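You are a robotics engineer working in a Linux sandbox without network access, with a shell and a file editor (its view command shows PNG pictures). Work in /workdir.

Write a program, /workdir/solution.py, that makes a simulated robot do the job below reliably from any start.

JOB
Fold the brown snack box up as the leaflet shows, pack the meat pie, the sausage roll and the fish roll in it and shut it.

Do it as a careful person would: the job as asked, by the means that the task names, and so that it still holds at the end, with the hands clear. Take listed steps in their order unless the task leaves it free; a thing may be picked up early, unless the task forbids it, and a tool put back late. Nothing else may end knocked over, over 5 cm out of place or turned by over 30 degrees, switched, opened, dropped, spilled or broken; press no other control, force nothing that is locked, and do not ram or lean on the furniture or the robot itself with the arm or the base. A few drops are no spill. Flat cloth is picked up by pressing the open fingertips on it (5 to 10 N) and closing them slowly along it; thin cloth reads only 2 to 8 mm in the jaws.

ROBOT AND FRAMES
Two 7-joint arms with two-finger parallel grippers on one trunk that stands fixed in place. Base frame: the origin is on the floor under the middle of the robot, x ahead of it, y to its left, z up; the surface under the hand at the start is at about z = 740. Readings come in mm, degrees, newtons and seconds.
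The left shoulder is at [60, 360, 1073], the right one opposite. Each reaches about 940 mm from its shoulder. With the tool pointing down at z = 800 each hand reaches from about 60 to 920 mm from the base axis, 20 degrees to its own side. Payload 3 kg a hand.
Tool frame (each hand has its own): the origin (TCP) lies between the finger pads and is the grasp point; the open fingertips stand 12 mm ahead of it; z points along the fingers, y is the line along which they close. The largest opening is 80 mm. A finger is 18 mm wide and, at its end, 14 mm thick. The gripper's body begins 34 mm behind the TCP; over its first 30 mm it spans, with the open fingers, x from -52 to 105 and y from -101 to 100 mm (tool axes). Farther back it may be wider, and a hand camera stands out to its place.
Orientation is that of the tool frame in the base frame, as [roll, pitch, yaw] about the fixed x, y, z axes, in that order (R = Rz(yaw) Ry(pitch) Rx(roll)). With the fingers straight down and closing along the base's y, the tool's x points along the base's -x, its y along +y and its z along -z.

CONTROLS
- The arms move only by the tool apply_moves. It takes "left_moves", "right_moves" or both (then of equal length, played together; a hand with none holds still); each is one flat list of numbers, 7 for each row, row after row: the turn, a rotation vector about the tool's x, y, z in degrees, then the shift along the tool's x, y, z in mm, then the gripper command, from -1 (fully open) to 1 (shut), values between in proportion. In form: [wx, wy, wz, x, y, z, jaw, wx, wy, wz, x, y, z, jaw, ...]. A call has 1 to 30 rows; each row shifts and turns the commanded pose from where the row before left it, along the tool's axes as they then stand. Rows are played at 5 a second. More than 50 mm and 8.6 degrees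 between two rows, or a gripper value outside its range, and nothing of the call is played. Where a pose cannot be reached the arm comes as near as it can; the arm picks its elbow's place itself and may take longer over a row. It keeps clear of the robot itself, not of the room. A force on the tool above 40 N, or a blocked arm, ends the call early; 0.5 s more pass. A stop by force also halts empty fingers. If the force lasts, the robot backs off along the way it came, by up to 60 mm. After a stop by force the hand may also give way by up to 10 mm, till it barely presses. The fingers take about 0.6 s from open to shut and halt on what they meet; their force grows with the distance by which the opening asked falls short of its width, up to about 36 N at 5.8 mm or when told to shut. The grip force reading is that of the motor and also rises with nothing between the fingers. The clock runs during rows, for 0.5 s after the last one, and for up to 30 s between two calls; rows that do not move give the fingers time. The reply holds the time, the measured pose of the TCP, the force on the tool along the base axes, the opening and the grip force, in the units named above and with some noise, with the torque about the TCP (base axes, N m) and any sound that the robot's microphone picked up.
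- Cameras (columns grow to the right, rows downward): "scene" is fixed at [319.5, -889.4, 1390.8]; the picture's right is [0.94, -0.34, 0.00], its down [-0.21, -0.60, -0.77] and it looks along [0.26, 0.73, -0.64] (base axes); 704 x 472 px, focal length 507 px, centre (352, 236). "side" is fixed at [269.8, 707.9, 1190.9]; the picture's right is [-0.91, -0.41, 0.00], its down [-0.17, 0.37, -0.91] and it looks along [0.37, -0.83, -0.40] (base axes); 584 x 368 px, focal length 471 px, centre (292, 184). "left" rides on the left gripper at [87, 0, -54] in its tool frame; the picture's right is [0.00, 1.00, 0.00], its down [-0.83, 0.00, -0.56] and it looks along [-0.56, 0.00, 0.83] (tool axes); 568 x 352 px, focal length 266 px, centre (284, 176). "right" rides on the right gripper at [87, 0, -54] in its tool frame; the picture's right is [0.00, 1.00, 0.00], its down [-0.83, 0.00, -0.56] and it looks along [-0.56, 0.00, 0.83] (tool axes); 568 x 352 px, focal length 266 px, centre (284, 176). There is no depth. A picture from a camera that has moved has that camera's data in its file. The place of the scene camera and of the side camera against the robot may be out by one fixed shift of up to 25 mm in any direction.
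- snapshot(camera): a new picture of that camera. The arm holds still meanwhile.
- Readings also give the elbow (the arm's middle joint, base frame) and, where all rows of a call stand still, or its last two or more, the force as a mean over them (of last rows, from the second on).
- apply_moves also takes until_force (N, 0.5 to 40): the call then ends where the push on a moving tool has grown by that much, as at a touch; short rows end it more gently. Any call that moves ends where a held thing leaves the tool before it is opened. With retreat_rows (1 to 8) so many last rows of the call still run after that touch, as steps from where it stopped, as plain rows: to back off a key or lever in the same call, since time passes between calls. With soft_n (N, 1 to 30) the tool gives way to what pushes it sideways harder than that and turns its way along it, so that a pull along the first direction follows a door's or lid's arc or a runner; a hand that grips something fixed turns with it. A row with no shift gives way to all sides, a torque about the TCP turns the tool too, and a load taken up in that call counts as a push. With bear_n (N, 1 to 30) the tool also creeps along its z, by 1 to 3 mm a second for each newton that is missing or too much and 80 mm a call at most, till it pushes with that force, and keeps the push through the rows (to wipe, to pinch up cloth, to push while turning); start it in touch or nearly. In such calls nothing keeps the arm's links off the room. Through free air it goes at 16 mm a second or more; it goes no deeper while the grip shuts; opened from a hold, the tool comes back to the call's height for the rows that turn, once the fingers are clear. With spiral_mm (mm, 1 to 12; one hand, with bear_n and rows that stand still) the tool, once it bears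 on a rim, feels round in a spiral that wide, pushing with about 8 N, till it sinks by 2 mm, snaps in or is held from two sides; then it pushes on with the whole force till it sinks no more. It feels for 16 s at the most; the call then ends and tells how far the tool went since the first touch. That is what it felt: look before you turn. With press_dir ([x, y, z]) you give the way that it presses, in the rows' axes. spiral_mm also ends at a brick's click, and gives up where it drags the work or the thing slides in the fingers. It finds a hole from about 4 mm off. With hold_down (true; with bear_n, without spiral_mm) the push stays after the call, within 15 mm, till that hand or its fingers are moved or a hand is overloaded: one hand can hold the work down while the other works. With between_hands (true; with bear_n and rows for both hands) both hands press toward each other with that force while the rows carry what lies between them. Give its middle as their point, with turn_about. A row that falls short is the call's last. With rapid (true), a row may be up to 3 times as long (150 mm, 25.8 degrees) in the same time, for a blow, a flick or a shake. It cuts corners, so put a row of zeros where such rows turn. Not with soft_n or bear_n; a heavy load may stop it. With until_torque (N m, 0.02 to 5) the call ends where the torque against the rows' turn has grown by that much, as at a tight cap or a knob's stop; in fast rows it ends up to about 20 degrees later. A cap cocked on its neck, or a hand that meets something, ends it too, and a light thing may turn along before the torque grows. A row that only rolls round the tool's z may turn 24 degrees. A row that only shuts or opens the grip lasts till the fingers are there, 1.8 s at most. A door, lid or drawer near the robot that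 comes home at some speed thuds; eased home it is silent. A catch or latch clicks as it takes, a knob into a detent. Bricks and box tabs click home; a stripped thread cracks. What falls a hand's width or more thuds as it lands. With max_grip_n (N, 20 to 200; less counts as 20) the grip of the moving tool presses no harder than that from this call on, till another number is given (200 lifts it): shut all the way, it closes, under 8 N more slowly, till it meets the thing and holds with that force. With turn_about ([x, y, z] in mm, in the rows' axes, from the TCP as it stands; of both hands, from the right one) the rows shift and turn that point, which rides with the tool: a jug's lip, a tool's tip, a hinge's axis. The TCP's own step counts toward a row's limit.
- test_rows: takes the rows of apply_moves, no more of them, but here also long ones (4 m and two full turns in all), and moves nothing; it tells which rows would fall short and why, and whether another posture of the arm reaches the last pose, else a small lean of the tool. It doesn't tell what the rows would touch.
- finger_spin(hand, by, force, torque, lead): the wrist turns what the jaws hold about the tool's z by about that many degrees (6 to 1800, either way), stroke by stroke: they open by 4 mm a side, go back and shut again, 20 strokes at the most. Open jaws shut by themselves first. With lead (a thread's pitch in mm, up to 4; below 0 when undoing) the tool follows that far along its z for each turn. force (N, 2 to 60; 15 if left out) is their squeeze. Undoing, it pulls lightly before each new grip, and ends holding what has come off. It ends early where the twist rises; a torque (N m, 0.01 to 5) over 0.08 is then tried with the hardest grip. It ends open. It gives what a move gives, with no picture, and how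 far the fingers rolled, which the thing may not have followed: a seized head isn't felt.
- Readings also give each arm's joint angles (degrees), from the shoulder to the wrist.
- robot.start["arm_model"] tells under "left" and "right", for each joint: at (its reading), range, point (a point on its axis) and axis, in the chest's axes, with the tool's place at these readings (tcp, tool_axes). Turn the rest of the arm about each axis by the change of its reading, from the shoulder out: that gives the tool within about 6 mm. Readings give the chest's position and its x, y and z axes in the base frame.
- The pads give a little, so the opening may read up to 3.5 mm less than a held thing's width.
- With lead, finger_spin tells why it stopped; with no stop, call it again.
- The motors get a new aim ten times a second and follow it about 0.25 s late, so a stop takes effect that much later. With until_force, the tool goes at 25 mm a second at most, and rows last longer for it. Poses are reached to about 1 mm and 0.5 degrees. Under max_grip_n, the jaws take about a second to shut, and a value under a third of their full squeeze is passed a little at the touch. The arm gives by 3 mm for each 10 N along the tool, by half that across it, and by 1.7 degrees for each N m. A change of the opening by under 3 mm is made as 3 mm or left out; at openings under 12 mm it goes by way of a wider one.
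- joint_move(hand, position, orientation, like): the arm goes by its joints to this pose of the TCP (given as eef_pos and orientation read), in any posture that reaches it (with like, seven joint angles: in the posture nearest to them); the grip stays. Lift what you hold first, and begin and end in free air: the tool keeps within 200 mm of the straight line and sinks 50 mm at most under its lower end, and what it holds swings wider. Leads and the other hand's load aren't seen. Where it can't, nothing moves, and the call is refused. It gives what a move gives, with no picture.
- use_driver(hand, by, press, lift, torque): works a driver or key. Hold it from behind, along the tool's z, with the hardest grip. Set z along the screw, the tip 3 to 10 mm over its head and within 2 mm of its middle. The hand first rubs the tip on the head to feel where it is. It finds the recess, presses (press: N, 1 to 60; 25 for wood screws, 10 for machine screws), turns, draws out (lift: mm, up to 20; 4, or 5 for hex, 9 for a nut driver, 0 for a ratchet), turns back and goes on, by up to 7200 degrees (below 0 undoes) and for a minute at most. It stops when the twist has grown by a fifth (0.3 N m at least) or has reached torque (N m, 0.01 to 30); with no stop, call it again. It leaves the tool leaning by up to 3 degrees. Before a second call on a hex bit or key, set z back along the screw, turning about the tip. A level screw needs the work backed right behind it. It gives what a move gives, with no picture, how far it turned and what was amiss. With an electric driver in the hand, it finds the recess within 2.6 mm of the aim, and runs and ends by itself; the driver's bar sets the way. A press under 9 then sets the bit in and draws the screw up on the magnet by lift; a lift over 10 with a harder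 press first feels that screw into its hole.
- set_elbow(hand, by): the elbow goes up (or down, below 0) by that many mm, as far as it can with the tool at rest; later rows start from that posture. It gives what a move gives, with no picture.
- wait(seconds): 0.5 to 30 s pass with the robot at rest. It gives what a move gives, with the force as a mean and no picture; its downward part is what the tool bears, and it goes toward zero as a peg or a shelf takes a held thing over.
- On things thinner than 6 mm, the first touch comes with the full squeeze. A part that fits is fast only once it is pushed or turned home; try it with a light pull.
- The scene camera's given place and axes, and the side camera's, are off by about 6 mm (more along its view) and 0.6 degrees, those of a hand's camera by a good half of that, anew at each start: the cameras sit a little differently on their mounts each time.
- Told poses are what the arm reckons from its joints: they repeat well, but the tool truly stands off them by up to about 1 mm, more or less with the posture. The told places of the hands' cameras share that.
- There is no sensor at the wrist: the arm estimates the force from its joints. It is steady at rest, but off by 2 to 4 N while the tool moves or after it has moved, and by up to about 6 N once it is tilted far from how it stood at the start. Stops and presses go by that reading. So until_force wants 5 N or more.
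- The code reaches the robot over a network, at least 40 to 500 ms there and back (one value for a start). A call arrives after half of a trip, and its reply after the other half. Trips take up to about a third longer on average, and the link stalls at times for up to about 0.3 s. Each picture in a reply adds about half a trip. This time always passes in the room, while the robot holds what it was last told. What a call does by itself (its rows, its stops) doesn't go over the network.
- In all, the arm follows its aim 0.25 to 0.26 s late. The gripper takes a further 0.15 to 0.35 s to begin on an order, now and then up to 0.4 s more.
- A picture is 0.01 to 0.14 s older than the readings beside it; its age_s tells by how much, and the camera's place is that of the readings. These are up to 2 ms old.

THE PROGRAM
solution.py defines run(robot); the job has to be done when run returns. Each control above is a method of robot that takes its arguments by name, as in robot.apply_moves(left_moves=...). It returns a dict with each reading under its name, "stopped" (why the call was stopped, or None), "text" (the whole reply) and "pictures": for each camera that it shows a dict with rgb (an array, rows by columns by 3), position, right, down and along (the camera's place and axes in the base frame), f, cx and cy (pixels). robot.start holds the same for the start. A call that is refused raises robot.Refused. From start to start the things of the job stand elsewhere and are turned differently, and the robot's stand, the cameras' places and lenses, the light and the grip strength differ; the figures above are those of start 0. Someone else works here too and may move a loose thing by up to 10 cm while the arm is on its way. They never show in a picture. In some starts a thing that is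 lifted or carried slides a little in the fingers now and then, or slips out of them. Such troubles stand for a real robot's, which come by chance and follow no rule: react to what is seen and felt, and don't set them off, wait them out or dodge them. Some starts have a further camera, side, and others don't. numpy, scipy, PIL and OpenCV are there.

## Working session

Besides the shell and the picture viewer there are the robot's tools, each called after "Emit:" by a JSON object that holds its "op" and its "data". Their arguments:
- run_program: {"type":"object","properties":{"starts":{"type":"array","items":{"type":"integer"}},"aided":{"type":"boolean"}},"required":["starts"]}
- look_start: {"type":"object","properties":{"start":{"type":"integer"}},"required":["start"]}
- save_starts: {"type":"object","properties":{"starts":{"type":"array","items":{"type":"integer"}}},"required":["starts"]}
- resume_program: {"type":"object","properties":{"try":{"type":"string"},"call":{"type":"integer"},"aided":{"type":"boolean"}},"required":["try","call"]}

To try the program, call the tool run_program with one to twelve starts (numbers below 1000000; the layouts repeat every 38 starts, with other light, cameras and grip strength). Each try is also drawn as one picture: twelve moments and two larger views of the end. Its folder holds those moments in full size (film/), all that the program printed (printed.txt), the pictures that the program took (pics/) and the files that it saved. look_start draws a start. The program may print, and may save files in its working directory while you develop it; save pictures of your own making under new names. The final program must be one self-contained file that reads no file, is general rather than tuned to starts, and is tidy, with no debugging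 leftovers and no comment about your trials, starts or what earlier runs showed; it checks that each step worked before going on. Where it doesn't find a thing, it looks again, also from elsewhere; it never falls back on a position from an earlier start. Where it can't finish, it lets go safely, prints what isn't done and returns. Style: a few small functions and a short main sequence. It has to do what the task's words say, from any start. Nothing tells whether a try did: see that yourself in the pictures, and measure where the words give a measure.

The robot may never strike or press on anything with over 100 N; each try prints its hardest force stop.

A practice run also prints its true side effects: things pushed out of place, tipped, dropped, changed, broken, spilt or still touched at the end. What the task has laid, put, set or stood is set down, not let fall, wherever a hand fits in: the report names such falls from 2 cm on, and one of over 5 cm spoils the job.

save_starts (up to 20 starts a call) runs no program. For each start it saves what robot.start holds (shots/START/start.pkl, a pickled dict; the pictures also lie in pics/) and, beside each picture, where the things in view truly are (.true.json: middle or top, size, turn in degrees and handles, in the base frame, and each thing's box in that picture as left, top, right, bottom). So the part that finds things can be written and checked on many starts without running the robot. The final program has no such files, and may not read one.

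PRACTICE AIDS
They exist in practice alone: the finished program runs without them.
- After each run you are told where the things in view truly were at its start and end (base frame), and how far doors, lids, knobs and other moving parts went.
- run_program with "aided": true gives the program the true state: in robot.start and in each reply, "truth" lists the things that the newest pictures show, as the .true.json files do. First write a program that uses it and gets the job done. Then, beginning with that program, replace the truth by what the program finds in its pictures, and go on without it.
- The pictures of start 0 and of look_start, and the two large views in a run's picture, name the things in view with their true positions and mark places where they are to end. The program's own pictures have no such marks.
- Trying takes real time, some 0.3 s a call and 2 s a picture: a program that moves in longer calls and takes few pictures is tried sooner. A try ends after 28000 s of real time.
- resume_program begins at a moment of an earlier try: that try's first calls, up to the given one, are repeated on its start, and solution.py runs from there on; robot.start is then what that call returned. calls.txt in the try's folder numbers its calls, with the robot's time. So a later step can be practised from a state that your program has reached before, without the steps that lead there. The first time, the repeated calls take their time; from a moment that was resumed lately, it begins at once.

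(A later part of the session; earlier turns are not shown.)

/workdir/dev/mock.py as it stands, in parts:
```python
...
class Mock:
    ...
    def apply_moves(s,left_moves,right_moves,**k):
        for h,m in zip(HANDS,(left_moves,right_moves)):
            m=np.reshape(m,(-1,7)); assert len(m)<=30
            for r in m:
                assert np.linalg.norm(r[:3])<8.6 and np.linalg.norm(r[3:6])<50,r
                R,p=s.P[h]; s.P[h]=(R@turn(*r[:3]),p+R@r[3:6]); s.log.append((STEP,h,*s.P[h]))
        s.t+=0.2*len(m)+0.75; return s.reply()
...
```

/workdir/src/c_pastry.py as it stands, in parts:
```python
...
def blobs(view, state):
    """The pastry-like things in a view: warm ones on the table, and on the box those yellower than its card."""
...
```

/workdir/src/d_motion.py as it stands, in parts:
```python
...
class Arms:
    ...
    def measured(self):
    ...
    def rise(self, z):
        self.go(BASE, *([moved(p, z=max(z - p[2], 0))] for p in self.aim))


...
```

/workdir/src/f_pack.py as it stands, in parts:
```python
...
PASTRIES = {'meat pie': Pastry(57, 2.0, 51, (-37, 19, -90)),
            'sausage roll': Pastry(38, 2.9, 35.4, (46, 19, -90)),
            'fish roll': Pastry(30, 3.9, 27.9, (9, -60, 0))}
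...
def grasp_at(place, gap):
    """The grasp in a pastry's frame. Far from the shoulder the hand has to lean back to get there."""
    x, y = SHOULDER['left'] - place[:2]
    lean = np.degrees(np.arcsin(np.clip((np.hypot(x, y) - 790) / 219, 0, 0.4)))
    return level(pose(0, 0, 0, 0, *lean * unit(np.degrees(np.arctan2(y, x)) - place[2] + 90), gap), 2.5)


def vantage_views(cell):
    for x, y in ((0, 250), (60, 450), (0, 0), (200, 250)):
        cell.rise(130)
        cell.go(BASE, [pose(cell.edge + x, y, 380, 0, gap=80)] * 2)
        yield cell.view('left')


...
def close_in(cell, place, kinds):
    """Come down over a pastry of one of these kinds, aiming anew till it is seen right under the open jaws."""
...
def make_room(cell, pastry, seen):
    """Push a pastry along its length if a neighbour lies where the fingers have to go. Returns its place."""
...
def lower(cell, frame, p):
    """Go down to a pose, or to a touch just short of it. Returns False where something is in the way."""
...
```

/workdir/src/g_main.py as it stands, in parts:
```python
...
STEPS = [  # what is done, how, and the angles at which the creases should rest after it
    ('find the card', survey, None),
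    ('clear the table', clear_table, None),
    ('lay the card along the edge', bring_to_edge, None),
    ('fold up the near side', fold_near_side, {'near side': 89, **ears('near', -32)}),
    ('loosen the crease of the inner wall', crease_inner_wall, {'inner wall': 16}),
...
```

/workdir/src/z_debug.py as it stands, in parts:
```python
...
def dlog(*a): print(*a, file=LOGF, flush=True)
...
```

```bash
cd /workdir; cat > dev/x9.py <<'EOF'
PLAN = {'meat pie': [48]*5, 'sausage roll': [32]*4, 'fish roll': [24]*4}
def exp(cell):
    R = cell.robot
    def fmt(r, t0): return f"{r['clock']-t0:.1f}s:{r['left_opening']}/{r['left_finger_force']}"+'!'*bool(r.get('stopped'))
    def go(q):
        t0 = cell.reading['clock']; r = cell.reading = R.apply_moves(left_moves=[0, 0, 0, 0, 0, 0, 1-q/40]); return fmt(r, t0)
    def wait():
        t0 = cell.reading['clock']; r = cell.reading = R.wait(seconds=0.5); return fmt(r, t0)[5:]
    def both(qs, **kw):
        rows = [v for k, q in enumerate(qs) for v in (0, 0, 0, (-1)**k, 0, 0, 1-q/40)]
        r = cell.reading = R.apply_moves(left_moves=rows, right_moves=rows, **kw); return r
    o = []
    for _ in range(8):
        both([80]*4, max_grip_n=20); r = both([80, 0], max_grip_n=20); o.append(f"{r['left_opening']:.0f},{r['right_opening']:.0f}")
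    both([80]*4, max_grip_n=200); r = both([0]*8)
    dlog('AIR', *o, 'shut', r['left_finger_force'], r['right_finger_force'])
    dlog('AIR', *(f"{r['left_opening']},{r['right_opening']}" for q in (70, 41.5, 63.2, 22.7, 50.4, 33.3, 80) for r in [both([q]*6)]))
    cell.aim = cell.measured(); cell.aim[:, 6] = 80
    for kind, orders in PLAN.items():
        for view in vantage_views(cell):
            seen = blobs(view, cell.box)
            if len(seen) >= 3: break
        for pastry in sorted(seen, key=partial(unlikeness, kind=kind)):
            found, place = close_in(cell, make_room(cell, pastry, seen), [kind])
            if found: break
        w = PASTRIES[kind].width
        lower(cell, place, grasp_at(place, w+18))
        for q in orders:
            dlog('T', kind[:4], q, go(q), wait()); go(w+18); wait()
        cell.aim = cell.measured(); cell.aim[0, 6] = w+18; cell.rise(130)
    raise SystemExit
STEPS[1] = ('clear the table', exp, None)
EOF
cat > dev/t9.sh <<'EOF'
for d in /workdir/runs/$1_*; do echo "== ${d##*/}"; grep "^AIR" $d/log.txt; grep "^T" $d/log.txt | awk '{k=$2" "$3; if(k!=p) printf "%s%s:",(p?"\n":""),k; p=k; printf " %s %s %s|",$4,$5,$6}'; echo; done
EOF
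python mk.py extra=dev/x9.py
```

```text
1259 lines
```

Emit:
{"op": "run_program", "data": {"starts": [36,0,11,27,5,10], "aided": true}}

```text
start 36: the program ran to its end; ended at 185 s after 137 calls; force stops 0; side effects: sn pie broken; sn fish broken; picture: runs/109_start36/film.png
truly, at the start (base frame, mm): brown snack box middle [660.0, -168.0, 741.0], turned 163.0 degrees; meat pie middle [511.0, 125.0, 753.0], turned 138.0 degrees; brown snack box inside top [660.0, -170.0, 743.0], turned 163.0 degrees; sausage roll middle [654.0, 133.0, 753.0], turned 121.0 degrees; fish roll middle [752.0, 389.0, 752.0], turned 4.0 degrees; brown snack box back wall middle [625.0, -286.0, 741.0], turned to -0.0 degrees (shut 90.0, open 0.0); brown snack box right back ear middle [512.0, -252.0, 741.0], turned to 0.0 degrees (shut 90.0, open 0.0); brown snack box right side middle [547.0, -134.0, 741.0], turned to 0.0 degrees (shut 90.0, open 0.0); brown snack box left back ear middle [738.0, -319.0, 741.0], turned to 0.0 degrees (shut 90.0, open 0.0); brown snack box lid middle [591.0, -399.0, 741.0], turned to 0.0 degrees (shut 90.0, open 0.0); brown snack box left side middle [773.0, -202.0, 741.0], turned to 0.0 degrees (shut 90.0, open 0.0); brown snack box right lid wing middle [486.0, -372.0, 741.0], turned to 0.0 degrees (shut 90.0, open 0.0); brown snack box left lid wing middle [693.0, -433.0, 741.0], turned to 0.0 degrees (shut 90.0, open 0.0); brown snack box front wall middle [695.0, -50.0, 741.0], turned to -0.0 degrees (shut 90.0, open 0.0); brown snack box right front ear middle [582.0, -17.0, 741.0], turned to -0.0 degrees (shut 90.0, open 0.0); brown snack box wall top middle [704.0, -21.0, 741.0], turned to -0.0 degrees (shut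 90.0, open 0.0)
truly, at the end (base frame, mm): brown snack box middle [660.0, -168.0, 741.0], turned 163.0 degrees; meat pie middle [511.0, 126.0, 753.0], turned 137.0 degrees; brown snack box inside top [660.0, -170.0, 743.0], turned 163.0 degrees; sausage roll middle [603.0, 192.0, 753.0], turned 120.0 degrees; fish roll middle [752.0, 388.0, 752.0], turned 4.0 degrees; brown snack box lid middle [591.0, -399.0, 741.0], turned to 0.0 degrees (shut 90.0, open 0.0); brown snack box lid flap middle [558.0, -508.0, 741.0], turned to 0.0 degrees (shut 90.0, open 0.0); brown snack box right lid wing middle [486.0, -372.0, 741.0], turned to 0.0 degrees (shut 90.0, open 0.0); brown snack box left lid wing middle [693.0, -433.0, 741.0], turned to 0.0 degrees (shut 90.0, open 0.0); brown snack box back wall middle [625.0, -286.0, 741.0], turned to -0.0 degrees (shut 90.0, open 0.0); brown snack box right back ear middle [512.0, -252.0, 741.0], turned to 0.0 degrees (shut 90.0, open 0.0); brown snack box left back ear middle [738.0, -319.0, 741.0], turned to 0.0 degrees (shut 90.0, open 0.0); brown snack box right side middle [547.0, -134.0, 741.0], turned to 0.0 degrees (shut 90.0, open 0.0); brown snack box left side middle [773.0, -202.0, 741.0], turned to 0.0 degrees (shut 90.0, open 0.0); brown snack box inner wall middle [712.0, 7.0, 741.0], turned to -0.0 degrees (shut 90.0, open 0.0); brown snack box wall top middle [704.0, -21.0, 741.0], turned to -0.0 degrees (shut 90.0, open 0.0)
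truly, parts that move: brown snack box back wall turns from 90 (shut) to 0 (open) degrees: -0 at the start, -0 to -0 on the way, -0 at the end; brown snack box right back ear turns from 90 (shut) to 0 (open) degrees: 0 at the start, 0 to 0 on the way, 0 at the end; brown snack box right side turns from 90 (shut) to 0 (open) degrees: 0 at the start, 0 to 0 on the way, 0 at the end; brown snack box left back ear turns from 90 (shut) to 0 (open) degrees: 0 at the start, 0 to 0 on the way, 0 at the end; brown snack box lid turns from 90 (shut) to 0 (open) degrees: 0 at the start, 0 to 0 on the way, 0 at the end; brown snack box left side turns from 90 (shut) to 0 (open) degrees: 0 at the start, 0 to 0 on the way, 0 at the end; brown snack box right lid wing turns from 90 (shut) to 0 (open) degrees: 0 at the start, 0 to 0 on the way, 0 at the end; brown snack box left lid wing turns from 90 (shut) to 0 (open) degrees: 0 at the start, 0 to 0 on the way, 0 at the end

start 0: the program ran to its end; ended at 175 s after 130 calls; force stops 0; side effects: sn pie broken; picture: runs/109_start0/film.png
truly, at the start (base frame, mm): brown snack box middle [600.0, -181.0, 741.0], turned 175.0 degrees; meat pie middle [554.0, 151.0, 753.0], turned 83.0 degrees; brown snack box inside top [600.0, -183.0, 743.0], turned 175.0 degrees; sausage roll middle [784.0, 65.0, 753.0], turned 99.0 degrees; fish roll middle [585.0, 277.0, 752.0], turned -7.0 degrees; brown snack box back wall middle [591.0, -304.0, 741.0], turned to -0.0 degrees (shut 90.0, open 0.0); brown snack box right back ear middle [473.0, -294.0, 741.0], turned to 0.0 degrees (shut 90.0, open 0.0); brown snack box lid middle [581.0, -421.0, 741.0], turned to 0.0 degrees (shut 90.0, open 0.0); brown snack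 box right lid wing middle [473.0, -416.0, 741.0], turned to 0.0 degrees (shut 90.0, open 0.0); brown snack box right side middle [483.0, -171.0, 741.0], turned to 0.0 degrees (shut 90.0, open 0.0); brown snack box left back ear middle [708.0, -312.0, 741.0], turned to 0.0 degrees (shut 90.0, open 0.0); brown snack box left lid wing middle [689.0, -433.0, 741.0], turned to 0.0 degrees (shut 90.0, open 0.0); brown snack box left side middle [718.0, -190.0, 741.0], turned to 0.0 degrees (shut 90.0, open 0.0); brown snack box lid flap middle [572.0, -534.0, 741.0], turned to 0.0 degrees (shut 90.0, open 0.0); brown snack box front wall middle [610.0, -58.0, 741.0], turned to -0.0 degrees (shut 90.0, open 0.0); brown snack box right front ear middle [493.0, -49.0, 741.0], turned to -0.0 degrees (shut 90.0, open 0.0)
truly, at the end (base frame, mm): brown snack box middle [600.0, -181.0, 741.0], turned 175.0 degrees; meat pie middle [555.0, 150.0, 753.0], turned 83.0 degrees; brown snack box inside top [600.0, -183.0, 743.0], turned 175.0 degrees; sausage roll middle [785.0, 66.0, 753.0], turned 99.0 degrees; fish roll middle [585.0, 278.0, 752.0], turned -7.0 degrees; brown snack box lid middle [581.0, -421.0, 741.0], turned to 0.0 degrees (shut 90.0, open 0.0); brown snack box lid flap middle [572.0, -534.0, 741.0], turned to 0.0 degrees (shut 90.0, open 0.0); brown snack box right lid wing middle [473.0, -416.0, 741.0], turned to 0.0 degrees (shut 90.0, open 0.0); brown snack box left lid wing middle [689.0, -433.0, 741.0], turned to 0.0 degrees (shut 90.0, open 0.0); brown snack box back wall middle [591.0, -304.0, 741.0], turned to -0.0 degrees (shut 90.0, open 0.0); brown snack box right back ear middle [473.0, -294.0, 741.0], turned to 0.0 degrees (shut 90.0, open 0.0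); brown snack box left back ear middle [708.0, -312.0, 741.0], turned to 0.0 degrees (shut 90.0, open 0.0); brown snack box inner wall middle [615.0, 1.0, 741.0], turned to -0.0 degrees (shut 90.0, open 0.0); brown snack box wall top middle [613.0, -28.0, 741.0], turned to -0.0 degrees (shut 90.0, open 0.0); brown snack box right side middle [483.0, -171.0, 741.0], turned to 0.0 degrees (shut 90.0, open 0.0); brown snack box front wall middle [610.0, -58.0, 741.0], turned to -0.0 degrees (shut 90.0, open 0.0)
truly, parts that move: brown snack box back wall turns from 90 (shut) to 0 (open) degrees: -0 at the start, -0 to -0 on the way, -0 at the end; brown snack box right back ear turns from 90 (shut) to 0 (open) degrees: 0 at the start, 0 to 0 on the way, 0 at the end; brown snack box lid turns from 90 (shut) to 0 (open) degrees: 0 at the start, 0 to 0 on the way, 0 at the end; brown snack box right lid wing turns from 90 (shut) to 0 (open) degrees: 0 at the start, 0 to 0 on the way, 0 at the end; brown snack box right side turns from 90 (shut) to 0 (open) degrees: 0 at the start, 0 to 0 on the way, 0 at the end; brown snack box left back ear turns from 90 (shut) to 0 (open) degrees: 0 at the start, 0 to 0 on the way, 0 at the end; brown snack box left lid wing turns from 90 (shut) to 0 (open) degrees: 0 at the start, 0 to 0 on the way, 0 at the end; brown snack box left side turns from 90 (shut) to 0 (open) degrees: 0 at the start, 0 to 0 on the way, 0 at the end

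start 11: the program ran to its end; ended at 195 s after 134 calls; force stops 0; side effects: sn pie broken; sn sausage broken; sn fish broken; picture: runs/109_start11/film.png
truly, at the start (base frame, mm): brown snack box middle [520.0, -19.0, 741.0], turned -178.0 degrees; meat pie middle [501.0, 292.0, 753.0], turned -92.0 degrees; brown snack box inside top [520.0, -20.0, 743.0], turned -178.0 degrees; sausage roll middle [424.0, 291.0, 753.0], turned -93.0 degrees; fish roll middle [641.0, 339.0, 752.0], turned 149.0 degrees; brown snack box left back ear middle [642.0, -137.0, 741.0], turned to 0.0 degrees (shut 90.0, open 0.0); brown snack box left side middle [638.0, -15.0, 741.0], turned to 0.0 degrees (shut 90.0, open 0.0); brown snack box back wall middle [524.0, -142.0, 741.0], turned to -0.0 degrees (shut 90.0, open 0.0); brown snack box left lid wing middle [636.0, -260.0, 741.0], turned to 0.0 degrees (shut 90.0, open 0.0); brown snack box lid middle [528.0, -260.0, 741.0], turned to 0.0 degrees (shut 90.0, open 0.0); brown snack box right back ear middle [406.0, -145.0, 741.0], turned to 0.0 degrees (shut 90.0, open 0.0); brown snack box left front ear middle [634.0, 108.0, 741.0], turned to -0.0 degrees (shut 90.0, open 0.0); brown snack box inner wall middle [514.0, 164.0, 741.0], turned to -0.0 degrees (shut 90.0, open 0.0); leaflet middle [939.0, -87.0, 873.0], turned -106.0 degrees; brown snack box right side middle [402.0, -23.0, 741.0], turned to 0.0 degrees (shut 90.0, open 0.0); brown snack box front wall middle [516.0, 105.0, 741.0], turned to -0.0 degrees (shut 90.0, open 0.0)
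truly, at the end (base frame, mm): brown snack box middle [520.0, -19.0, 741.0], turned -178.0 degrees; meat pie middle [519.0, 358.0, 753.0], turned -116.0 degrees; brown snack box inside top [520.0, -20.0, 743.0], turned -178.0 degrees; sausage roll middle [425.0, 291.0, 753.0], turned -94.0 degrees; fish roll middle [641.0, 339.0, 752.0], turned 149.0 degrees; brown snack box lid middle [528.0, -260.0, 741.0], turned to 0.0 degrees (shut 90.0, open 0.0); brown snack box right lid wing middle [421.0, -267.0, 741.0], turned to 0.0 degrees (shut 90.0, open 0.0); brown snack box lid flap middle [532.0, -373.0, 741.0], turned to 0.0 degrees (shut 90.0, open 0.0); brown snack box inner wall middle [514.0, 164.0, 741.0], turned to -0.0 degrees (shut 90.0, open 0.0); brown snack box left lid wing middle [636.0, -260.0, 741.0], turned to 0.0 degrees (shut 90.0, open 0.0); brown snack box back wall middle [524.0, -142.0, 741.0], turned to -0.0 degrees (shut 90.0, open 0.0); brown snack box left front ear middle [634.0, 108.0, 741.0], turned to -0.0 degrees (shut 90.0, open 0.0); brown snack box wall top middle [515.0, 134.0, 741.0], turned to -0.0 degrees (shut 90.0, open 0.0); brown snack box right back ear middle [406.0, -145.0, 741.0], turned to 0.0 degrees (shut 90.0, open 0.0); brown snack box left back ear middle [642.0, -137.0, 741.0], turned to 0.0 degrees (shut 90.0, open 0.0); brown snack box front wall middle [516.0, 105.0, 741.0], turned to -0.0 degrees (shut 90.0, open 0.0)
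truly, parts that move: brown snack box left back ear turns from 90 (shut) to 0 (open) degrees: 0 at the start, 0 to 0 on the way, 0 at the end; brown snack box left side turns from 90 (shut) to 0 (open) degrees: 0 at the start, 0 to 0 on the way, 0 at the end; brown snack box back wall turns from 90 (shut) to 0 (open) degrees: -0 at the start, -0 to -0 on the way, -0 at the end; brown snack box left lid wing turns from 90 (shut) to 0 (open) degrees: 0 at the start, 0 to 0 on the way, 0 at the end; brown snack box lid turns from 90 (shut) to 0 (open) degrees: 0 at the start, 0 to 0 on the way, 0 at the end; brown snack box right back ear turns from 90 (shut) to 0 (open) degrees: 0 at the start, 0 to 0 on the way, 0 at the end; brown snack box left front ear turns from 90 (shut) to 0 (open) degrees: -0 at the start, -0 to -0 on the way, -0 at the end; brown snack box inner wall turns from 90 (shut) to 0 (open) degrees: -0 at the start, -0 to -0 on the way, -0 at the end

start 27: the program ran to its end; ended at 177 s after 140 calls; force stops 0; side effects: none; picture: runs/109_start27/film.png
truly, at the start (base frame, mm): brown snack box middle [569.0, -95.0, 741.0], turned -150.0 degrees; meat pie middle [422.0, 224.0, 753.0], turned 30.0 degrees; brown snack box inside top [570.0, -96.0, 743.0], turned -150.0 degrees; sausage roll middle [735.0, 234.0, 753.0], turned 107.0 degrees; fish roll middle [578.0, 320.0, 752.0], turned 176.0 degrees; brown snack box left back ear middle [732.0, -143.0, 741.0], turned to 0.0 degrees (shut 90.0, open 0.0); brown snack box left side middle [672.0, -36.0, 741.0], turned to 0.0 degrees (shut 90.0, open 0.0); brown snack box back wall middle [630.0, -202.0, 741.0], turned to -0.0 degrees (shut 90.0, open 0.0);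 brown snack box left lid wing middle [784.0, -254.0, 741.0], turned to 0.0 degrees (shut 90.0, open 0.0); brown snack box lid middle [688.0, -304.0, 741.0], turned to 0.0 degrees (shut 90.0, open 0.0); leaflet middle [941.0, -103.0, 873.0], turned -83.0 degrees; brown snack box left front ear middle [611.0, 70.0, 741.0], turned to -0.0 degrees (shut 90.0, open 0.0); brown snack box right back ear middle [527.0, -260.0, 741.0], turned to 0.0 degrees (shut 90.0, open 0.0); brown snack box right side middle [466.0, -153.0, 741.0], turned to 0.0 degrees (shut 90.0, open 0.0); brown snack box front wall middle [508.0, 13.0, 741.0], turned to -0.0 degrees (shut 90.0, open 0.0); brown snack box wall top middle [493.0, 38.0, 741.0], turned to -0.0 degrees (shut 90.0, open 0.0)
truly, at the end (base frame, mm): brown snack box middle [569.0, -95.0, 741.0], turned -150.0 degrees; meat pie middle [422.0, 223.0, 753.0], turned 30.0 degrees; brown snack box inside top [570.0, -96.0, 743.0], turned -150.0 degrees; sausage roll middle [676.0, 233.0, 753.0], turned 106.0 degrees; fish roll middle [578.0, 321.0, 752.0], turned 176.0 degrees; brown snack box right lid wing middle [596.0, -361.0, 741.0], turned to 0.0 degrees (shut 90.0, open 0.0); brown snack box right back ear middle [527.0, -260.0, 741.0], turned to 0.0 degrees (shut 90.0, open 0.0); brown snack box lid middle [688.0, -304.0, 741.0], turned to 0.0 degrees (shut 90.0, open 0.0); brown snack box back wall middle [630.0, -202.0, 741.0], turned to -0.0 degrees (shut 90.0, open 0.0); brown snack box left front ear middle [611.0, 70.0, 741.0], turned to -0.0 degrees (shut 90.0, open 0.0); brown snack box lid flap middle [744.0, -403.0, 741.0], turned to 0.0 degrees (shut 90.0, open 0.0); brown snack box inner wall middle [479.0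, 64.0, 741.0], turned to -0.0 degrees (shut 90.0, open 0.0); brown snack box right side middle [466.0, -153.0, 741.0], turned to 0.0 degrees (shut 90.0, open 0.0); brown snack box wall top middle [493.0, 38.0, 741.0], turned to -0.0 degrees (shut 90.0, open 0.0); brown snack box left lid wing middle [784.0, -254.0, 741.0], turned to 0.0 degrees (shut 90.0, open 0.0); brown snack box front wall middle [508.0, 13.0, 741.0], turned to -0.0 degrees (shut 90.0, open 0.0)
truly, parts that move: brown snack box left back ear turns from 90 (shut) to 0 (open) degrees: 0 at the start, 0 to 0 on the way, 0 at the end; brown snack box left side turns from 90 (shut) to 0 (open) degrees: 0 at the start, 0 to 0 on the way, 0 at the end; brown snack box back wall turns from 90 (shut) to 0 (open) degrees: -0 at the start, -0 to -0 on the way, -0 at the end; brown snack box left lid wing turns from 90 (shut) to 0 (open) degrees: 0 at the start, 0 to 0 on the way, 0 at the end; brown snack box lid turns from 90 (shut) to 0 (open) degrees: 0 at the start, 0 to 0 on the way, 0 at the end; brown snack box left front ear turns from 90 (shut) to 0 (open) degrees: -0 at the start, -0 to -0 on the way, -0 at the end; brown snack box right back ear turns from 90 (shut) to 0 (open) degrees: 0 at the start, 0 to 0 on the way, 0 at the end; brown snack box right side turns from 90 (shut) to 0 (open) degrees: 0 at the start, 0 to 0 on the way, 0 at the end

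start 5: the program ran to its end; ended at 212 s after 152 calls; force stops 2, the hardest at 40 N; side effects: none; picture: runs/109_start5/film.png
truly, at the start (base frame, mm): brown snack box middle [650.0, 5.0, 741.0], turned 149.0 degrees; meat pie middle [466.0, 334.0, 753.0], turned -9.0 degrees; brown snack box inside top [649.0, 3.0, 743.0], turned 149.0 degrees; sausage roll middle [494.0, 210.0, 753.0], turned -108.0 degrees; fish roll middle [610.0, 278.0, 752.0], turned -15.0 degrees; brown snack box right back ear middle [486.0, -40.0, 741.0], turned to 0.0 degrees (shut 90.0, open 0.0); brown snack box right lid wing middle [432.0, -150.0, 741.0], turned to 0.0 degrees (shut 90.0, open 0.0); brown snack box back wall middle [587.0, -101.0, 741.0], turned to -0.0 degrees (shut 90.0, open 0.0); brown snack box right side middle [549.0, 65.0, 741.0], turned to 0.0 degrees (shut 90.0, open 0.0); brown snack box lid middle [527.0, -202.0, 741.0], turned to 0.0 degrees (shut 90.0, open 0.0); brown snack box left back ear middle [689.0, -161.0, 741.0], turned to 0.0 degrees (shut 90.0, open 0.0); brown snack box right front ear middle [612.0, 170.0, 741.0], turned to -0.0 degrees (shut 90.0, open 0.0); brown snack box left lid wing middle [617.0, -261.0, 741.0], turned to 0.0 degrees (shut 90.0, open 0.0); brown snack box lid flap middle [468.0, -300.0, 741.0], turned to 0.0 degrees (shut 90.0, open 0.0); brown snack box left side middle [752.0, -56.0, 741.0], turned to 0.0 degrees (shut 90.0, open 0.0); brown snack box front wall middle [714.0, 111.0, 741.0], turned to -0.0 degrees (shut 90.0, open 0.0)
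truly, at the end (base frame, mm): brown snack box middle [650.0, 5.0, 741.0], turned 149.0 degrees; meat pie middle [470.0, 335.0, 753.0], turned -10.0 degrees; brown snack box inside top [649.0, 3.0, 743.0], turned 149.0 degrees; sausage roll middle [429.0, 239.0, 753.0], turned -115.0 degrees; fish roll middle [611.0, 278.0, 752.0], turned -15.0 degrees; brown snack box right front ear middle [612.0, 170.0, 741.0], turned to -0.0 degrees (shut 90.0, open 0.0); brown snack box inner wall middle [744.0, 161.0, 741.0], turned to -0.0 degrees (shut 90.0, open 0.0); brown snack box wall top middle [729.0, 136.0, 741.0], turned to -0.0 degrees (shut 90.0, open 0.0); brown snack box left lid wing middle [617.0, -261.0, 741.0], turned to 0.0 degrees (shut 90.0, open 0.0); brown snack box lid middle [527.0, -202.0, 741.0], turned to 0.0 degrees (shut 90.0, open 0.0); brown snack box front wall middle [714.0, 111.0, 741.0], turned to -0.0 degrees (shut 90.0, open 0.0); brown snack box lid flap middle [468.0, -300.0, 741.0], turned to 0.0 degrees (shut 90.0, open 0.0); brown snack box right side middle [549.0, 65.0, 741.0], turned to 0.0 degrees (shut 90.0, open 0.0); brown snack box left back ear middle [689.0, -161.0, 741.0], turned to 0.0 degrees (shut 90.0, open 0.0); brown snack box back wall middle [587.0, -101.0, 741.0], turned to -0.0 degrees (shut 90.0, open 0.0); brown snack box right lid wing middle [432.0, -150.0, 741.0], turned to 0.0 degrees (shut 90.0, open 0.0)
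truly, parts that move: brown snack box right back ear turns from 90 (shut) to 0 (open) degrees: 0 at the start, 0 to 0 on the way, 0 at the end; brown snack box right lid wing turns from 90 (shut) to 0 (open) degrees: 0 at the start, 0 to 0 on the way, 0 at the end; brown snack box back wall turns from 90 (shut) to 0 (open) degrees: -0 at the start, -0 to -0 on the way, -0 at the end; brown snack box right side turns from 90 (shut) to 0 (open) degrees: 0 at the start, 0 to 0 on the way, 0 at the end; brown snack box lid turns from 90 (shut) to 0 (open) degrees: 0 at the start, 0 to 0 on the way, 0 at the end; brown snack box left back ear turns from 90 (shut) to 0 (open) degrees: 0 at the start, 0 to 0 on the way, 0 at the end; brown snack box right front ear turns from 90 (shut) to 0 (open) degrees: -0 at the start, -0 to -0 on the way, -0 at the end; brown snack box left lid wing turns from 90 (shut) to 0 (open) degrees: 0 at the start, 0 to 0 on the way, 0 at the end

start 10: the program ran to its end; ended at 167 s after 130 calls; force stops 0; side effects: none; picture: runs/109_start10/film.png
truly, at the start (base frame, mm): brown snack box middle [720.0, -16.0, 741.0], turned -173.0 degrees; meat pie middle [531.0, 339.0, 753.0], turned 15.0 degrees; brown snack box inside top [720.0, -18.0, 743.0], turned -173.0 degrees; sausage roll middle [646.0, 388.0, 753.0], turned -81.0 degrees; fish roll middle [711.0, 264.0, 752.0], turned 174.0 degrees; brown snack box right back ear middle [618.0, -152.0, 741.0], turned to 0.0 degrees (shut 90.0, open 0.0); brown snack box back wall middle [735.0, -138.0, 741.0], turned to -0.0 degrees (shut 90.0, open 0.0); brown snack box right side middle [603.0, -31.0, 741.0], turned to 0.0 degrees (shut 90.0, open 0.0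); brown snack box right lid wing middle [644.0, -272.0, 741.0], turned to 0.0 degrees (shut 90.0, open 0.0); brown snack box lid middle [750.0, -255.0, 741.0], turned to 0.0 degrees (shut 90.0, open 0.0); brown snack box left back ear middle [852.0, -122.0, 741.0], turned to 0.0 degrees (shut 90.0, open 0.0); brown snack box left lid wing middle [858.0, -245.0, 741.0], turned to 0.0 degrees (shut 90.0, open 0.0); brown snack box left side middle [837.0, -1.0, 741.0], turned to 0.0 degrees (shut 90.0, open 0.0); brown snack box right front ear middle [587.0, 91.0, 741.0], turned to -0.0 degrees (shut 90.0, open 0.0); brown snack box inner wall middle [697.0, 165.0, 741.0], turned to -0.0 degrees (shut 90.0, open 0.0); brown snack box lid flap middle [765.0, -368.0, 741.0], turned to 0.0 degrees (shut 90.0, open 0.0)
truly, at the end (base frame, mm): brown snack box middle [720.0, -16.0, 741.0], turned -173.0 degrees; meat pie middle [531.0, 339.0, 753.0], turned 15.0 degrees; brown snack box inside top [720.0, -18.0, 743.0], turned -173.0 degrees; sausage roll middle [647.0, 388.0, 753.0], turned -82.0 degrees; fish roll middle [711.0, 265.0, 752.0], turned 175.0 degrees; brown snack box inner wall middle [697.0, 165.0, 741.0], turned to -0.0 degrees (shut 90.0, open 0.0); brown snack box wall top middle [700.0, 136.0, 741.0], turned to -0.0 degrees (shut 90.0, open 0.0); brown snack box front wall middle [704.0, 106.0, 741.0], turned to -0.0 degrees (shut 90.0, open 0.0); brown snack box left front ear middle [821.0, 121.0, 741.0], turned to -0.0 degrees (shut 90.0, open 0.0); brown snack box right lid wing middle [644.0, -272.0, 741.0], turned to 0.0 degrees (shut 90.0, open 0.0); brown snack box right front ear middle [587.0, 91.0, 741.0], turned to -0.0 degrees (shut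 90.0, open 0.0); brown snack box right back ear middle [618.0, -152.0, 741.0], turned to 0.0 degrees (shut 90.0, open 0.0); brown snack box lid middle [750.0, -255.0, 741.0], turned to 0.0 degrees (shut 90.0, open 0.0); brown snack box back wall middle [735.0, -138.0, 741.0], turned to -0.0 degrees (shut 90.0, open 0.0); brown snack box lid flap middle [765.0, -368.0, 741.0], turned to 0.0 degrees (shut 90.0, open 0.0); brown snack box left side middle [837.0, -1.0, 741.0], turned to 0.0 degrees (shut 90.0, open 0.0)
truly, parts that move: brown snack box right back ear turns from 90 (shut) to 0 (open) degrees: 0 at the start, 0 to 0 on the way, 0 at the end; brown snack box back wall turns from 90 (shut) to 0 (open) degrees: -0 at the start, -0 to -0 on the way, -0 at the end; brown snack box right side turns from 90 (shut) to 0 (open) degrees: 0 at the start, 0 to 0 on the way, 0 at the end; brown snack box right lid wing turns from 90 (shut) to 0 (open) degrees: 0 at the start, 0 to 0 on the way, 0 at the end; brown snack box lid turns from 90 (shut) to 0 (open) degrees: 0 at the start, 0 to 0 on the way, 0 at the end; brown snack box left back ear turns from 90 (shut) to 0 (open) degrees: 0 at the start, 0 to 0 on the way, 0 at the end; brown snack box left lid wing turns from 90 (shut) to 0 (open) degrees: 0 at the start, 0 to 0 on the way, 0 at the end; brown snack box left side turns from 90 (shut) to 0 (open) degrees: 0 at the start, 0 to 0 on the way, 0 at the end
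```

```bash
cd /workdir; bash dev/t9.sh 109
```

```text
== 109_start0
AIR 56,56 60,54 62,55 54,55 59,55 60,55 54,55 60,60 shut 25.6 28.0
AIR 70.0,70.3 41.2,41.2 63.0,63.4 23.1,22.4 50.2,50.5 33.0,33.3 79.9,79.9
meat 48: 1.2s:41.6/11.2! 47.9/1.3 | 1.0s:48.2/1.0 48.2/1.4 | 1.2s:46.9/1.8! 46.9/1.7 | 1.4s:47.2/1.2! 46.9/1.5 | 1.5s:47.5/2.0! 47.5/1.7 |
saus 32: 1.3s:32.3/3.8 32.3/3.7 | 1.4s:32.3/3.6 32.3/3.3 | 1.2s:32.7/3.9 32.7/4.1 | 1.2s:32.7/3.9 32.7/3.7 |
fish 24: 1.2s:25.1/5.0 25.1/5.1 | 1.3s:23.4/4.0! 23.8/5.0 | 1.2s:24.8/3.4 24.8/3.5 | 1.0s:24.8/3.1 24.8/2.5 |
== 109_start10
AIR 48,40 45,45 42,40 56,40 41,48 48,56 45,48 40,48 shut 20.0 18.5
AIR 70.0,69.5 42.0,41.5 63.0,63.5 23.0,22.3 50.0,50.3 33.0,33.3 79.5,80.0
meat 48: 1.2s:49.1/3.6 49.0/3.5 | 1.3s:49.3/2.7 49.2/3.4 | 1.2s:49.7/3.5 49.4/3.2 | 2.1s:49.0/3.9 48.8/3.3 | 1.1s:49.3/3.6 49.1/3.3 |
saus 32: 1.2s:33.2/2.7 33.2/3.2 | 1.1s:33.4/3.0 33.3/2.6 | 1.1s:32.8/4.8 32.9/3.1 | 1.2s:33.2/3.0 33.1/3.0 |
fish 24: 1.2s:25.6/3.6 25.5/4.2 | 1.2s:25.3/5.3 25.3/4.6 | 1.2s:25.7/3.4 25.7/3.8 | 1.3s:25.4/4.1 25.4/4.5 |
== 109_start11
AIR 56,50 56,50 56,53 53,53 50,50 55,56 56,50 56,56 shut 23.5 23.4
AIR 70.5,69.7 41.4,41.8 63.5,62.9 23.4,22.8 50.4,50.7 33.4,32.9 80.0,80.0
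meat 48: 1.3s:48.8/3.5 48.8/3.8 | 1.4s:49.0/3.7 49.0/3.3 | 1.3s:49.0/3.7 49.0/3.5 | 2.0s:47.9/2.6! 48.3/2.1 | 1.2s:46.5/3.3! 46.4/3.3 |
saus 32: 1.3s:33.1/3.1 33.1/3.5 | 2.3s:31.5/0.0! 31.7/1.1 | 1.2s:32.1/1.4 32.1/1.6 | 1.3s:30.8/2.0 30.6/2.1 |
fish 24: 1.3s:25.3/4.3 25.3/5.0 | 1.4s:23.9/7.6! 23.9/8.1 | 1.2s:25.3/4.0 25.3/3.8 | 2.1s:24.3/0.1! 23.8/1.3 |
== 109_start27
AIR 55,55 56,55 60,55 55,55 55,55 55,55 60,59 56,60 shut 29.8 30.5
AIR 70.0,69.8 41.9,41.8 62.9,62.8 22.9,22.8 50.9,50.8 32.9,32.8 79.8,80.0
meat 48: 1.2s:48.8/3.7 48.7/3.7 | 1.2s:48.7/4.2 48.7/3.8 | 1.2s:48.6/3.3 48.6/3.6 | 1.1s:48.5/3.8 48.5/4.1 | 1.1s:48.5/2.8 48.5/4.0 |
saus 32: 1.2s:32.9/3.1 32.9/3.7 | 1.2s:32.8/3.3 32.8/3.5 | 1.2s:32.6/3.5 32.6/3.3 | 0.9s:32.6/4.0 32.6/4.1 |
fish 24: 1.2s:25.0/5.6 25.0/5.6 | 1.2s:25.1/4.8 25.1/4.7 | 1.3s:25.2/4.3 25.2/4.7 | 2.3s:24.4/3.6! 24.5/3.9 |
== 109_start36
AIR 45,51 52,51 45,45 52,45 52,45 52,45 45,47 52,46 shut 19.9 19.8
AIR 70.2,70.2 41.2,41.2 63.2,63.0 23.2,23.0 50.1,50.1 33.1,33.1 79.8,79.4
meat 48: 1.2s:46.7/6.6! 46.7/6.3 | 1.4s:48.8/2.8 48.8/4.0 | 1.4s:43.0/12.5! 48.5/2.5 | 1.2s:42.3/11.3! 49.0/2.1 | 1.2s:42.1/10.6! 48.8/3.4 |
saus 32: 1.2s:31.5/0.2 31.5/0.2 | 1.2s:31.5/0.2 31.5/0.1 | 1.4s:31.5/0.1 31.5/0.0 | 1.2s:31.5/0.0 31.5/0.0 |
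fish 24: 1.6s:19.3/13.3! 23.7/0.6 | 1.2s:23.9/0.4 23.9/0.8 | 1.9s:23.7/0.4 23.9/0.7 | 1.4s:24.2/0.6 24.4/1.4 |
== 109_start5
AIR 56,50 50,56 50,56 56,54 50,56 50,50 50,52 52,56 shut 22.9 24.5
AIR 69.5,69.9 41.4,42.2 63.5,63.1 22.4,23.2 50.5,50.2 33.4,33.1 80.2,80.2
meat 48: 1.5s:49.0/3.7 49.0/3.5 | 1.3s:49.0/4.3 49.0/3.4 | 1.5s:49.0/3.3 49.0/3.8 | 1.4s:49.0/3.3 49.0/3.5 | 1.3s:49.0/3.5 49.0/3.5 |
saus 32: 1.2s:47.1/0.1! 47.1/0.0 | 2.3s:31.5/1.5! 31.5/0.6 | 1.3s:32.3/0.2 32.3/0.5 | 1.3s:32.7/0.8 32.7/0.5 |
fish 24: 1.4s:25.1/4.8 25.1/5.1 | 1.3s:25.5/4.4 25.5/3.7 | 1.2s:44.8/0.1! 44.8/0.0 | 1.3s:25.5/4.2 25.5/3.8 |
```

```bash
cd /workdir; grep -v "sight" runs/109_start5/log.txt | grep -v "^AIR" | cut -c1-330 | head -14; cat > dev/x8.py <<'EOF'
def exp(cell):
    R = cell.robot; out = []; sg = [1]
    def go(qs, m=0.4, **kw):
        rows = []
        for q in qs:
            sg[0] *= -1; rows += [0, 0, 0, m*sg[0], 0, 0, 1-q/40]
        t0 = cell.reading['clock']; r = cell.reading = R.apply_moves(left_moves=rows, **kw)
        return (round(r['clock']-t0, 1), r['left_opening'], r['left_finger_force'], bool(r['stopped']))
    def wait():
        t0 = cell.reading['clock']; r = cell.reading = R.wait(seconds=0.5)
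        return (round(r['clock']-t0, 1), r['left_opening'], r['left_finger_force'], False)
    kind = 'meat pie'
    for view in vantage_views(cell):
        seen = blobs(view, cell.box)
        if len(seen) >= 3: break
    for pastry in sorted(seen, key=partial(unlikeness, kind=kind)):
        found, place = close_in(cell, make_room(cell, pastry, seen), [kind])
        if found: break
    lower(cell, place, grasp_at(place, 75))
    q = 51
    styles = {'r58.1': (58, [q-3, q]), 'r58.2': (58, [q-3, q-3, q]), 'r66.1': (66, [q-3, q]), 'r75.2': (75, [q-3, q-3, q]),
              'r58.1b': (58, [q-4, q]), 'direct': (75, [q])}
    for rnd in range(8):
        for name, (a, qs) in styles.items():
            if name == 'direct' and rnd < 5: continue
            go([75], 0); go([a], 0)
            out.append((name, [go(qs)]+[wait() for _ in range(2)]))
    pickle.dump(out, open('trials.pkl', 'wb'))
    raise SystemExit
STEPS[1] = ('clear the table', exp, None)
EOF
python mk.py extra=dev/x8.py
```

```text
[0] find the card
  [27] survey [648.6   5.2 -30.6] err [-1.8  0.2  0.3] n=1137 q3 19 29
  edge 378.18010009685247 {'left': array([ 1.1,  2.4, -0.4, -0.5,  0.5, -0.2]), 'right': array([-2.7, -1.4, -2.3, -0.2,  0.5, -0. ])}
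[27] clear the table
T meat 48 1.5s:49.0/3.7 49.0/3.5
T meat 48 1.3s:49.0/4.3 49.0/3.4
T meat 48 1.5s:49.0/3.3 49.0/3.8
T meat 48 1.4s:49.0/3.3 49.0/3.5
T meat 48 1.3s:49.0/3.5 49.0/3.5
    [150.0] L -329,188,2,23,0,0,56 e 0,-1,8 F 0,1,2 55.9/0 q 4,0,0,-4 | R 62,-260,220,121,0,0,80 e 0,0,0 F -1,1,0 80.2/0 q -17,29,-2,-76 | stopped in row 4 (left hand): the force on the tool changed by as much as was asked; the commanded pose now lies on the row's line, as far along as the tool got
    [152.0] L -329,188,2,23,0,0,56 e 0,-1,8 F 1,1,1 55.9/0 q 4,0,0,-4 | R 62,-260,220,121,0,0,80 e 0,0,0 F -2,1,0 80.2/0 q -17,29,-2,-76 | stopped in row 1 (left hand): the force on the tool changed by as much as was asked; the commanded pose now lies on the row's line, as far along as the tool got
    [154.8] L -329,188,2,23,0,0,56 e -1,0,7 F 1,1,2 55.9/0 q 4,0,0,-4 | R 62,-260,220,121,0,0,80 e 0,0,0 F -2,1,-1 80.2/0 q -17,29,-2,-76 | stopped in row 1 (left hand): the force on the tool changed by as much as was asked; the commanded pose now lies on the row's line, as far along as the tool got
T saus 32 1.2s:47.1/0.1! 47.1/0.0
T saus 32 2.3s:31.5/1.5! 31.5/0.6
1257 lines
```

Emit:
{"op": "run_program", "data": {"starts": [36,23]}}

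```text
start 36: the program ran to its end; ended at 302 s after 247 calls; force stops 0; side effects: sn pie is still touched; picture: runs/110_start36/film.png
truly, at the start (base frame, mm): brown snack box middle [660.0, -168.0, 741.0], turned 163.0 degrees; meat pie middle [511.0, 125.0, 753.0], turned 138.0 degrees; brown snack box inside top [660.0, -170.0, 743.0], turned 163.0 degrees; sausage roll middle [654.0, 133.0, 753.0], turned 121.0 degrees; fish roll middle [752.0, 389.0, 752.0], turned 4.0 degrees; brown snack box back wall middle [625.0, -286.0, 741.0], turned to -0.0 degrees (shut 90.0, open 0.0); brown snack box right back ear middle [512.0, -252.0, 741.0], turned to 0.0 degrees (shut 90.0, open 0.0); brown snack box right side middle [547.0, -134.0, 741.0], turned to 0.0 degrees (shut 90.0, open 0.0); brown snack box left back ear middle [738.0, -319.0, 741.0], turned to 0.0 degrees (shut 90.0, open 0.0); brown snack box lid middle [591.0, -399.0, 741.0], turned to 0.0 degrees (shut 90.0, open 0.0); brown snack box left side middle [773.0, -202.0, 741.0], turned to 0.0 degrees (shut 90.0, open 0.0); brown snack box right lid wing middle [486.0, -372.0, 741.0], turned to 0.0 degrees (shut 90.0, open 0.0); brown snack box left lid wing middle [693.0, -433.0, 741.0], turned to 0.0 degrees (shut 90.0, open 0.0); brown snack box front wall middle [695.0, -50.0, 741.0], turned to -0.0 degrees (shut 90.0, open 0.0); brown snack box right front ear middle [582.0, -17.0, 741.0], turned to -0.0 degrees (shut 90.0, open 0.0); brown snack box wall top middle [704.0, -21.0, 741.0], turned to -0.0 degrees (shut 90.0, open 0.0)
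truly, at the end (base frame, mm): brown snack box middle [660.0, -168.0, 741.0], turned 163.0 degrees; meat pie middle [512.0, 130.0, 753.0], turned 137.0 degrees; brown snack box inside top [660.0, -170.0, 743.0], turned 163.0 degrees; sausage roll middle [654.0, 133.0, 753.0], turned 121.0 degrees; fish roll middle [752.0, 389.0, 752.0], turned 4.0 degrees; brown snack box right front ear middle [582.0, -17.0, 741.0], turned to -0.0 degrees (shut 90.0, open 0.0); brown snack box lid middle [591.0, -399.0, 741.0], turned to 0.0 degrees (shut 90.0, open 0.0); brown snack box inner wall middle [712.0, 7.0, 741.0], turned to -0.0 degrees (shut 90.0, open 0.0); brown snack box wall top middle [704.0, -21.0, 741.0], turned to -0.0 degrees (shut 90.0, open 0.0); brown snack box lid flap middle [558.0, -508.0, 741.0], turned to 0.0 degrees (shut 90.0, open 0.0); brown snack box right lid wing middle [486.0, -372.0, 741.0], turned to 0.0 degrees (shut 90.0, open 0.0); brown snack box front wall middle [695.0, -50.0, 741.0], turned to -0.0 degrees (shut 90.0, open 0.0); brown snack box left lid wing middle [693.0, -433.0, 741.0], turned to 0.0 degrees (shut 90.0, open 0.0); brown snack box right side middle [547.0, -134.0, 741.0], turned to 0.0 degrees (shut 90.0, open 0.0); brown snack box back wall middle [625.0, -286.0, 741.0], turned to -0.0 degrees (shut 90.0, open 0.0); brown snack box right back ear middle [512.0, -252.0, 741.0], turned to 0.0 degrees (shut 90.0, open 0.0)
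truly, parts that move: brown snack box back wall turns from 90 (shut) to 0 (open) degrees: -0 at the start, -0 to -0 on the way, -0 at the end; brown snack box right back ear turns from 90 (shut) to 0 (open) degrees: 0 at the start, 0 to 0 on the way, 0 at the end; brown snack box right side turns from 90 (shut) to 0 (open) degrees: 0 at the start, 0 to 0 on the way, 0 at the end; brown snack box left back ear turns from 90 (shut) to 0 (open) degrees: 0 at the start, 0 to 0 on the way, 0 at the end; brown snack box lid turns from 90 (shut) to 0 (open) degrees: 0 at the start, 0 to 0 on the way, 0 at the end; brown snack box left side turns from 90 (shut) to 0 (open) degrees: 0 at the start, 0 to 0 on the way, 0 at the end; brown snack box right lid wing turns from 90 (shut) to 0 (open) degrees: 0 at the start, 0 to 0 on the way, 0 at the end; brown snack box left lid wing turns from 90 (shut) to 0 (open) degrees: 0 at the start, 0 to 0 on the way, 0 at the end

start 23: the program ran to its end; ended at 320 s after 247 calls; force stops 0; side effects: sn pie broken; picture: runs/110_start23/film.png
truly, at the start (base frame, mm): brown snack box middle [655.0, -108.0, 741.0], turned 151.0 degrees; meat pie middle [614.0, 199.0, 753.0], turned -153.0 degrees; brown snack box inside top [654.0, -110.0, 743.0], turned 151.0 degrees; sausage roll middle [795.0, 225.0, 753.0], turned 126.0 degrees; fish roll middle [564.0, 325.0, 752.0], turned -168.0 degrees; brown snack box right back ear middle [493.0, -158.0, 741.0], turned to 0.0 degrees (shut 90.0, open 0.0); brown snack box back wall middle [596.0, -216.0, 741.0], turned to -0.0 degrees (shut 90.0, open 0.0); brown snack box right lid wing middle [442.0, -270.0, 741.0], turned to 0.0 degrees (shut 90.0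, open 0.0); brown snack box lid middle [538.0, -319.0, 741.0], turned to 0.0 degrees (shut 90.0, open 0.0); brown snack box right side middle [552.0, -51.0, 741.0], turned to 0.0 degrees (shut 90.0, open 0.0); brown snack box left back ear middle [699.0, -272.0, 741.0], turned to 0.0 degrees (shut 90.0, open 0.0); brown snack box left lid wing middle [631.0, -374.0, 741.0], turned to 0.0 degrees (shut 90.0, open 0.0); brown snack box lid flap middle [484.0, -418.0, 741.0], turned to 0.0 degrees (shut 90.0, open 0.0); brown snack box left side middle [759.0, -165.0, 741.0], turned to 0.0 degrees (shut 90.0, open 0.0); brown snack box right front ear middle [611.0, 56.0, 741.0], turned to -0.0 degrees (shut 90.0, open 0.0); brown snack box front wall middle [715.0, 0.0, 741.0], turned to -0.0 degrees (shut 90.0, open 0.0)
truly, at the end (base frame, mm): brown snack box middle [655.0, -108.0, 741.0], turned 151.0 degrees; meat pie middle [613.0, 200.0, 753.0], turned -154.0 degrees; brown snack box inside top [654.0, -110.0, 743.0], turned 151.0 degrees; sausage roll middle [795.0, 225.0, 753.0], turned 126.0 degrees; fish roll middle [564.0, 325.0, 752.0], turned -168.0 degrees; brown snack box right front ear middle [611.0, 56.0, 741.0], turned to -0.0 degrees (shut 90.0, open 0.0); brown snack box inner wall middle [743.0, 52.0, 741.0], turned to -0.0 degrees (shut 90.0, open 0.0); brown snack box wall top middle [729.0, 26.0, 741.0], turned to -0.0 degrees (shut 90.0, open 0.0); brown snack box front wall middle [715.0, 0.0, 741.0], turned to -0.0 degrees (shut 90.0, open 0.0); brown snack box lid middle [538.0, -319.0, 741.0], turned to 0.0 degrees (shut 90.0, open 0.0); brown snack box left lid wing middle [631.0, -374.0, 741.0], turned to 0.0 degrees (shut 90.0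, open 0.0); brown snack box lid flap middle [484.0, -418.0, 741.0], turned to 0.0 degrees (shut 90.0, open 0.0); brown snack box right side middle [552.0, -51.0, 741.0], turned to 0.0 degrees (shut 90.0, open 0.0); brown snack box back wall middle [596.0, -216.0, 741.0], turned to -0.0 degrees (shut 90.0, open 0.0); brown snack box right lid wing middle [442.0, -270.0, 741.0], turned to 0.0 degrees (shut 90.0, open 0.0); brown snack box left back ear middle [699.0, -272.0, 741.0], turned to 0.0 degrees (shut 90.0, open 0.0)
truly, parts that move: brown snack box right back ear turns from 90 (shut) to 0 (open) degrees: 0 at the start, 0 to 0 on the way, 0 at the end; brown snack box back wall turns from 90 (shut) to 0 (open) degrees: -0 at the start, -0 to -0 on the way, -0 at the end; brown snack box right lid wing turns from 90 (shut) to 0 (open) degrees: 0 at the start, 0 to 0 on the way, 0 at the end; brown snack box lid turns from 90 (shut) to 0 (open) degrees: 0 at the start, 0 to 0 on the way, 0 at the end; brown snack box right side turns from 90 (shut) to 0 (open) degrees: 0 at the start, 0 to 0 on the way, 0 at the end; brown snack box left back ear turns from 90 (shut) to 0 (open) degrees: 0 at the start, 0 to 0 on the way, 0 at the end; brown snack box left lid wing turns from 90 (shut) to 0 (open) degrees: 0 at the start, 0 to 0 on the way, 0 at the end; brown snack box lid flap turns from 90 (shut) to 0 (open) degrees: 0 at the start, 0 to 0 on the way, 0 at the end
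```

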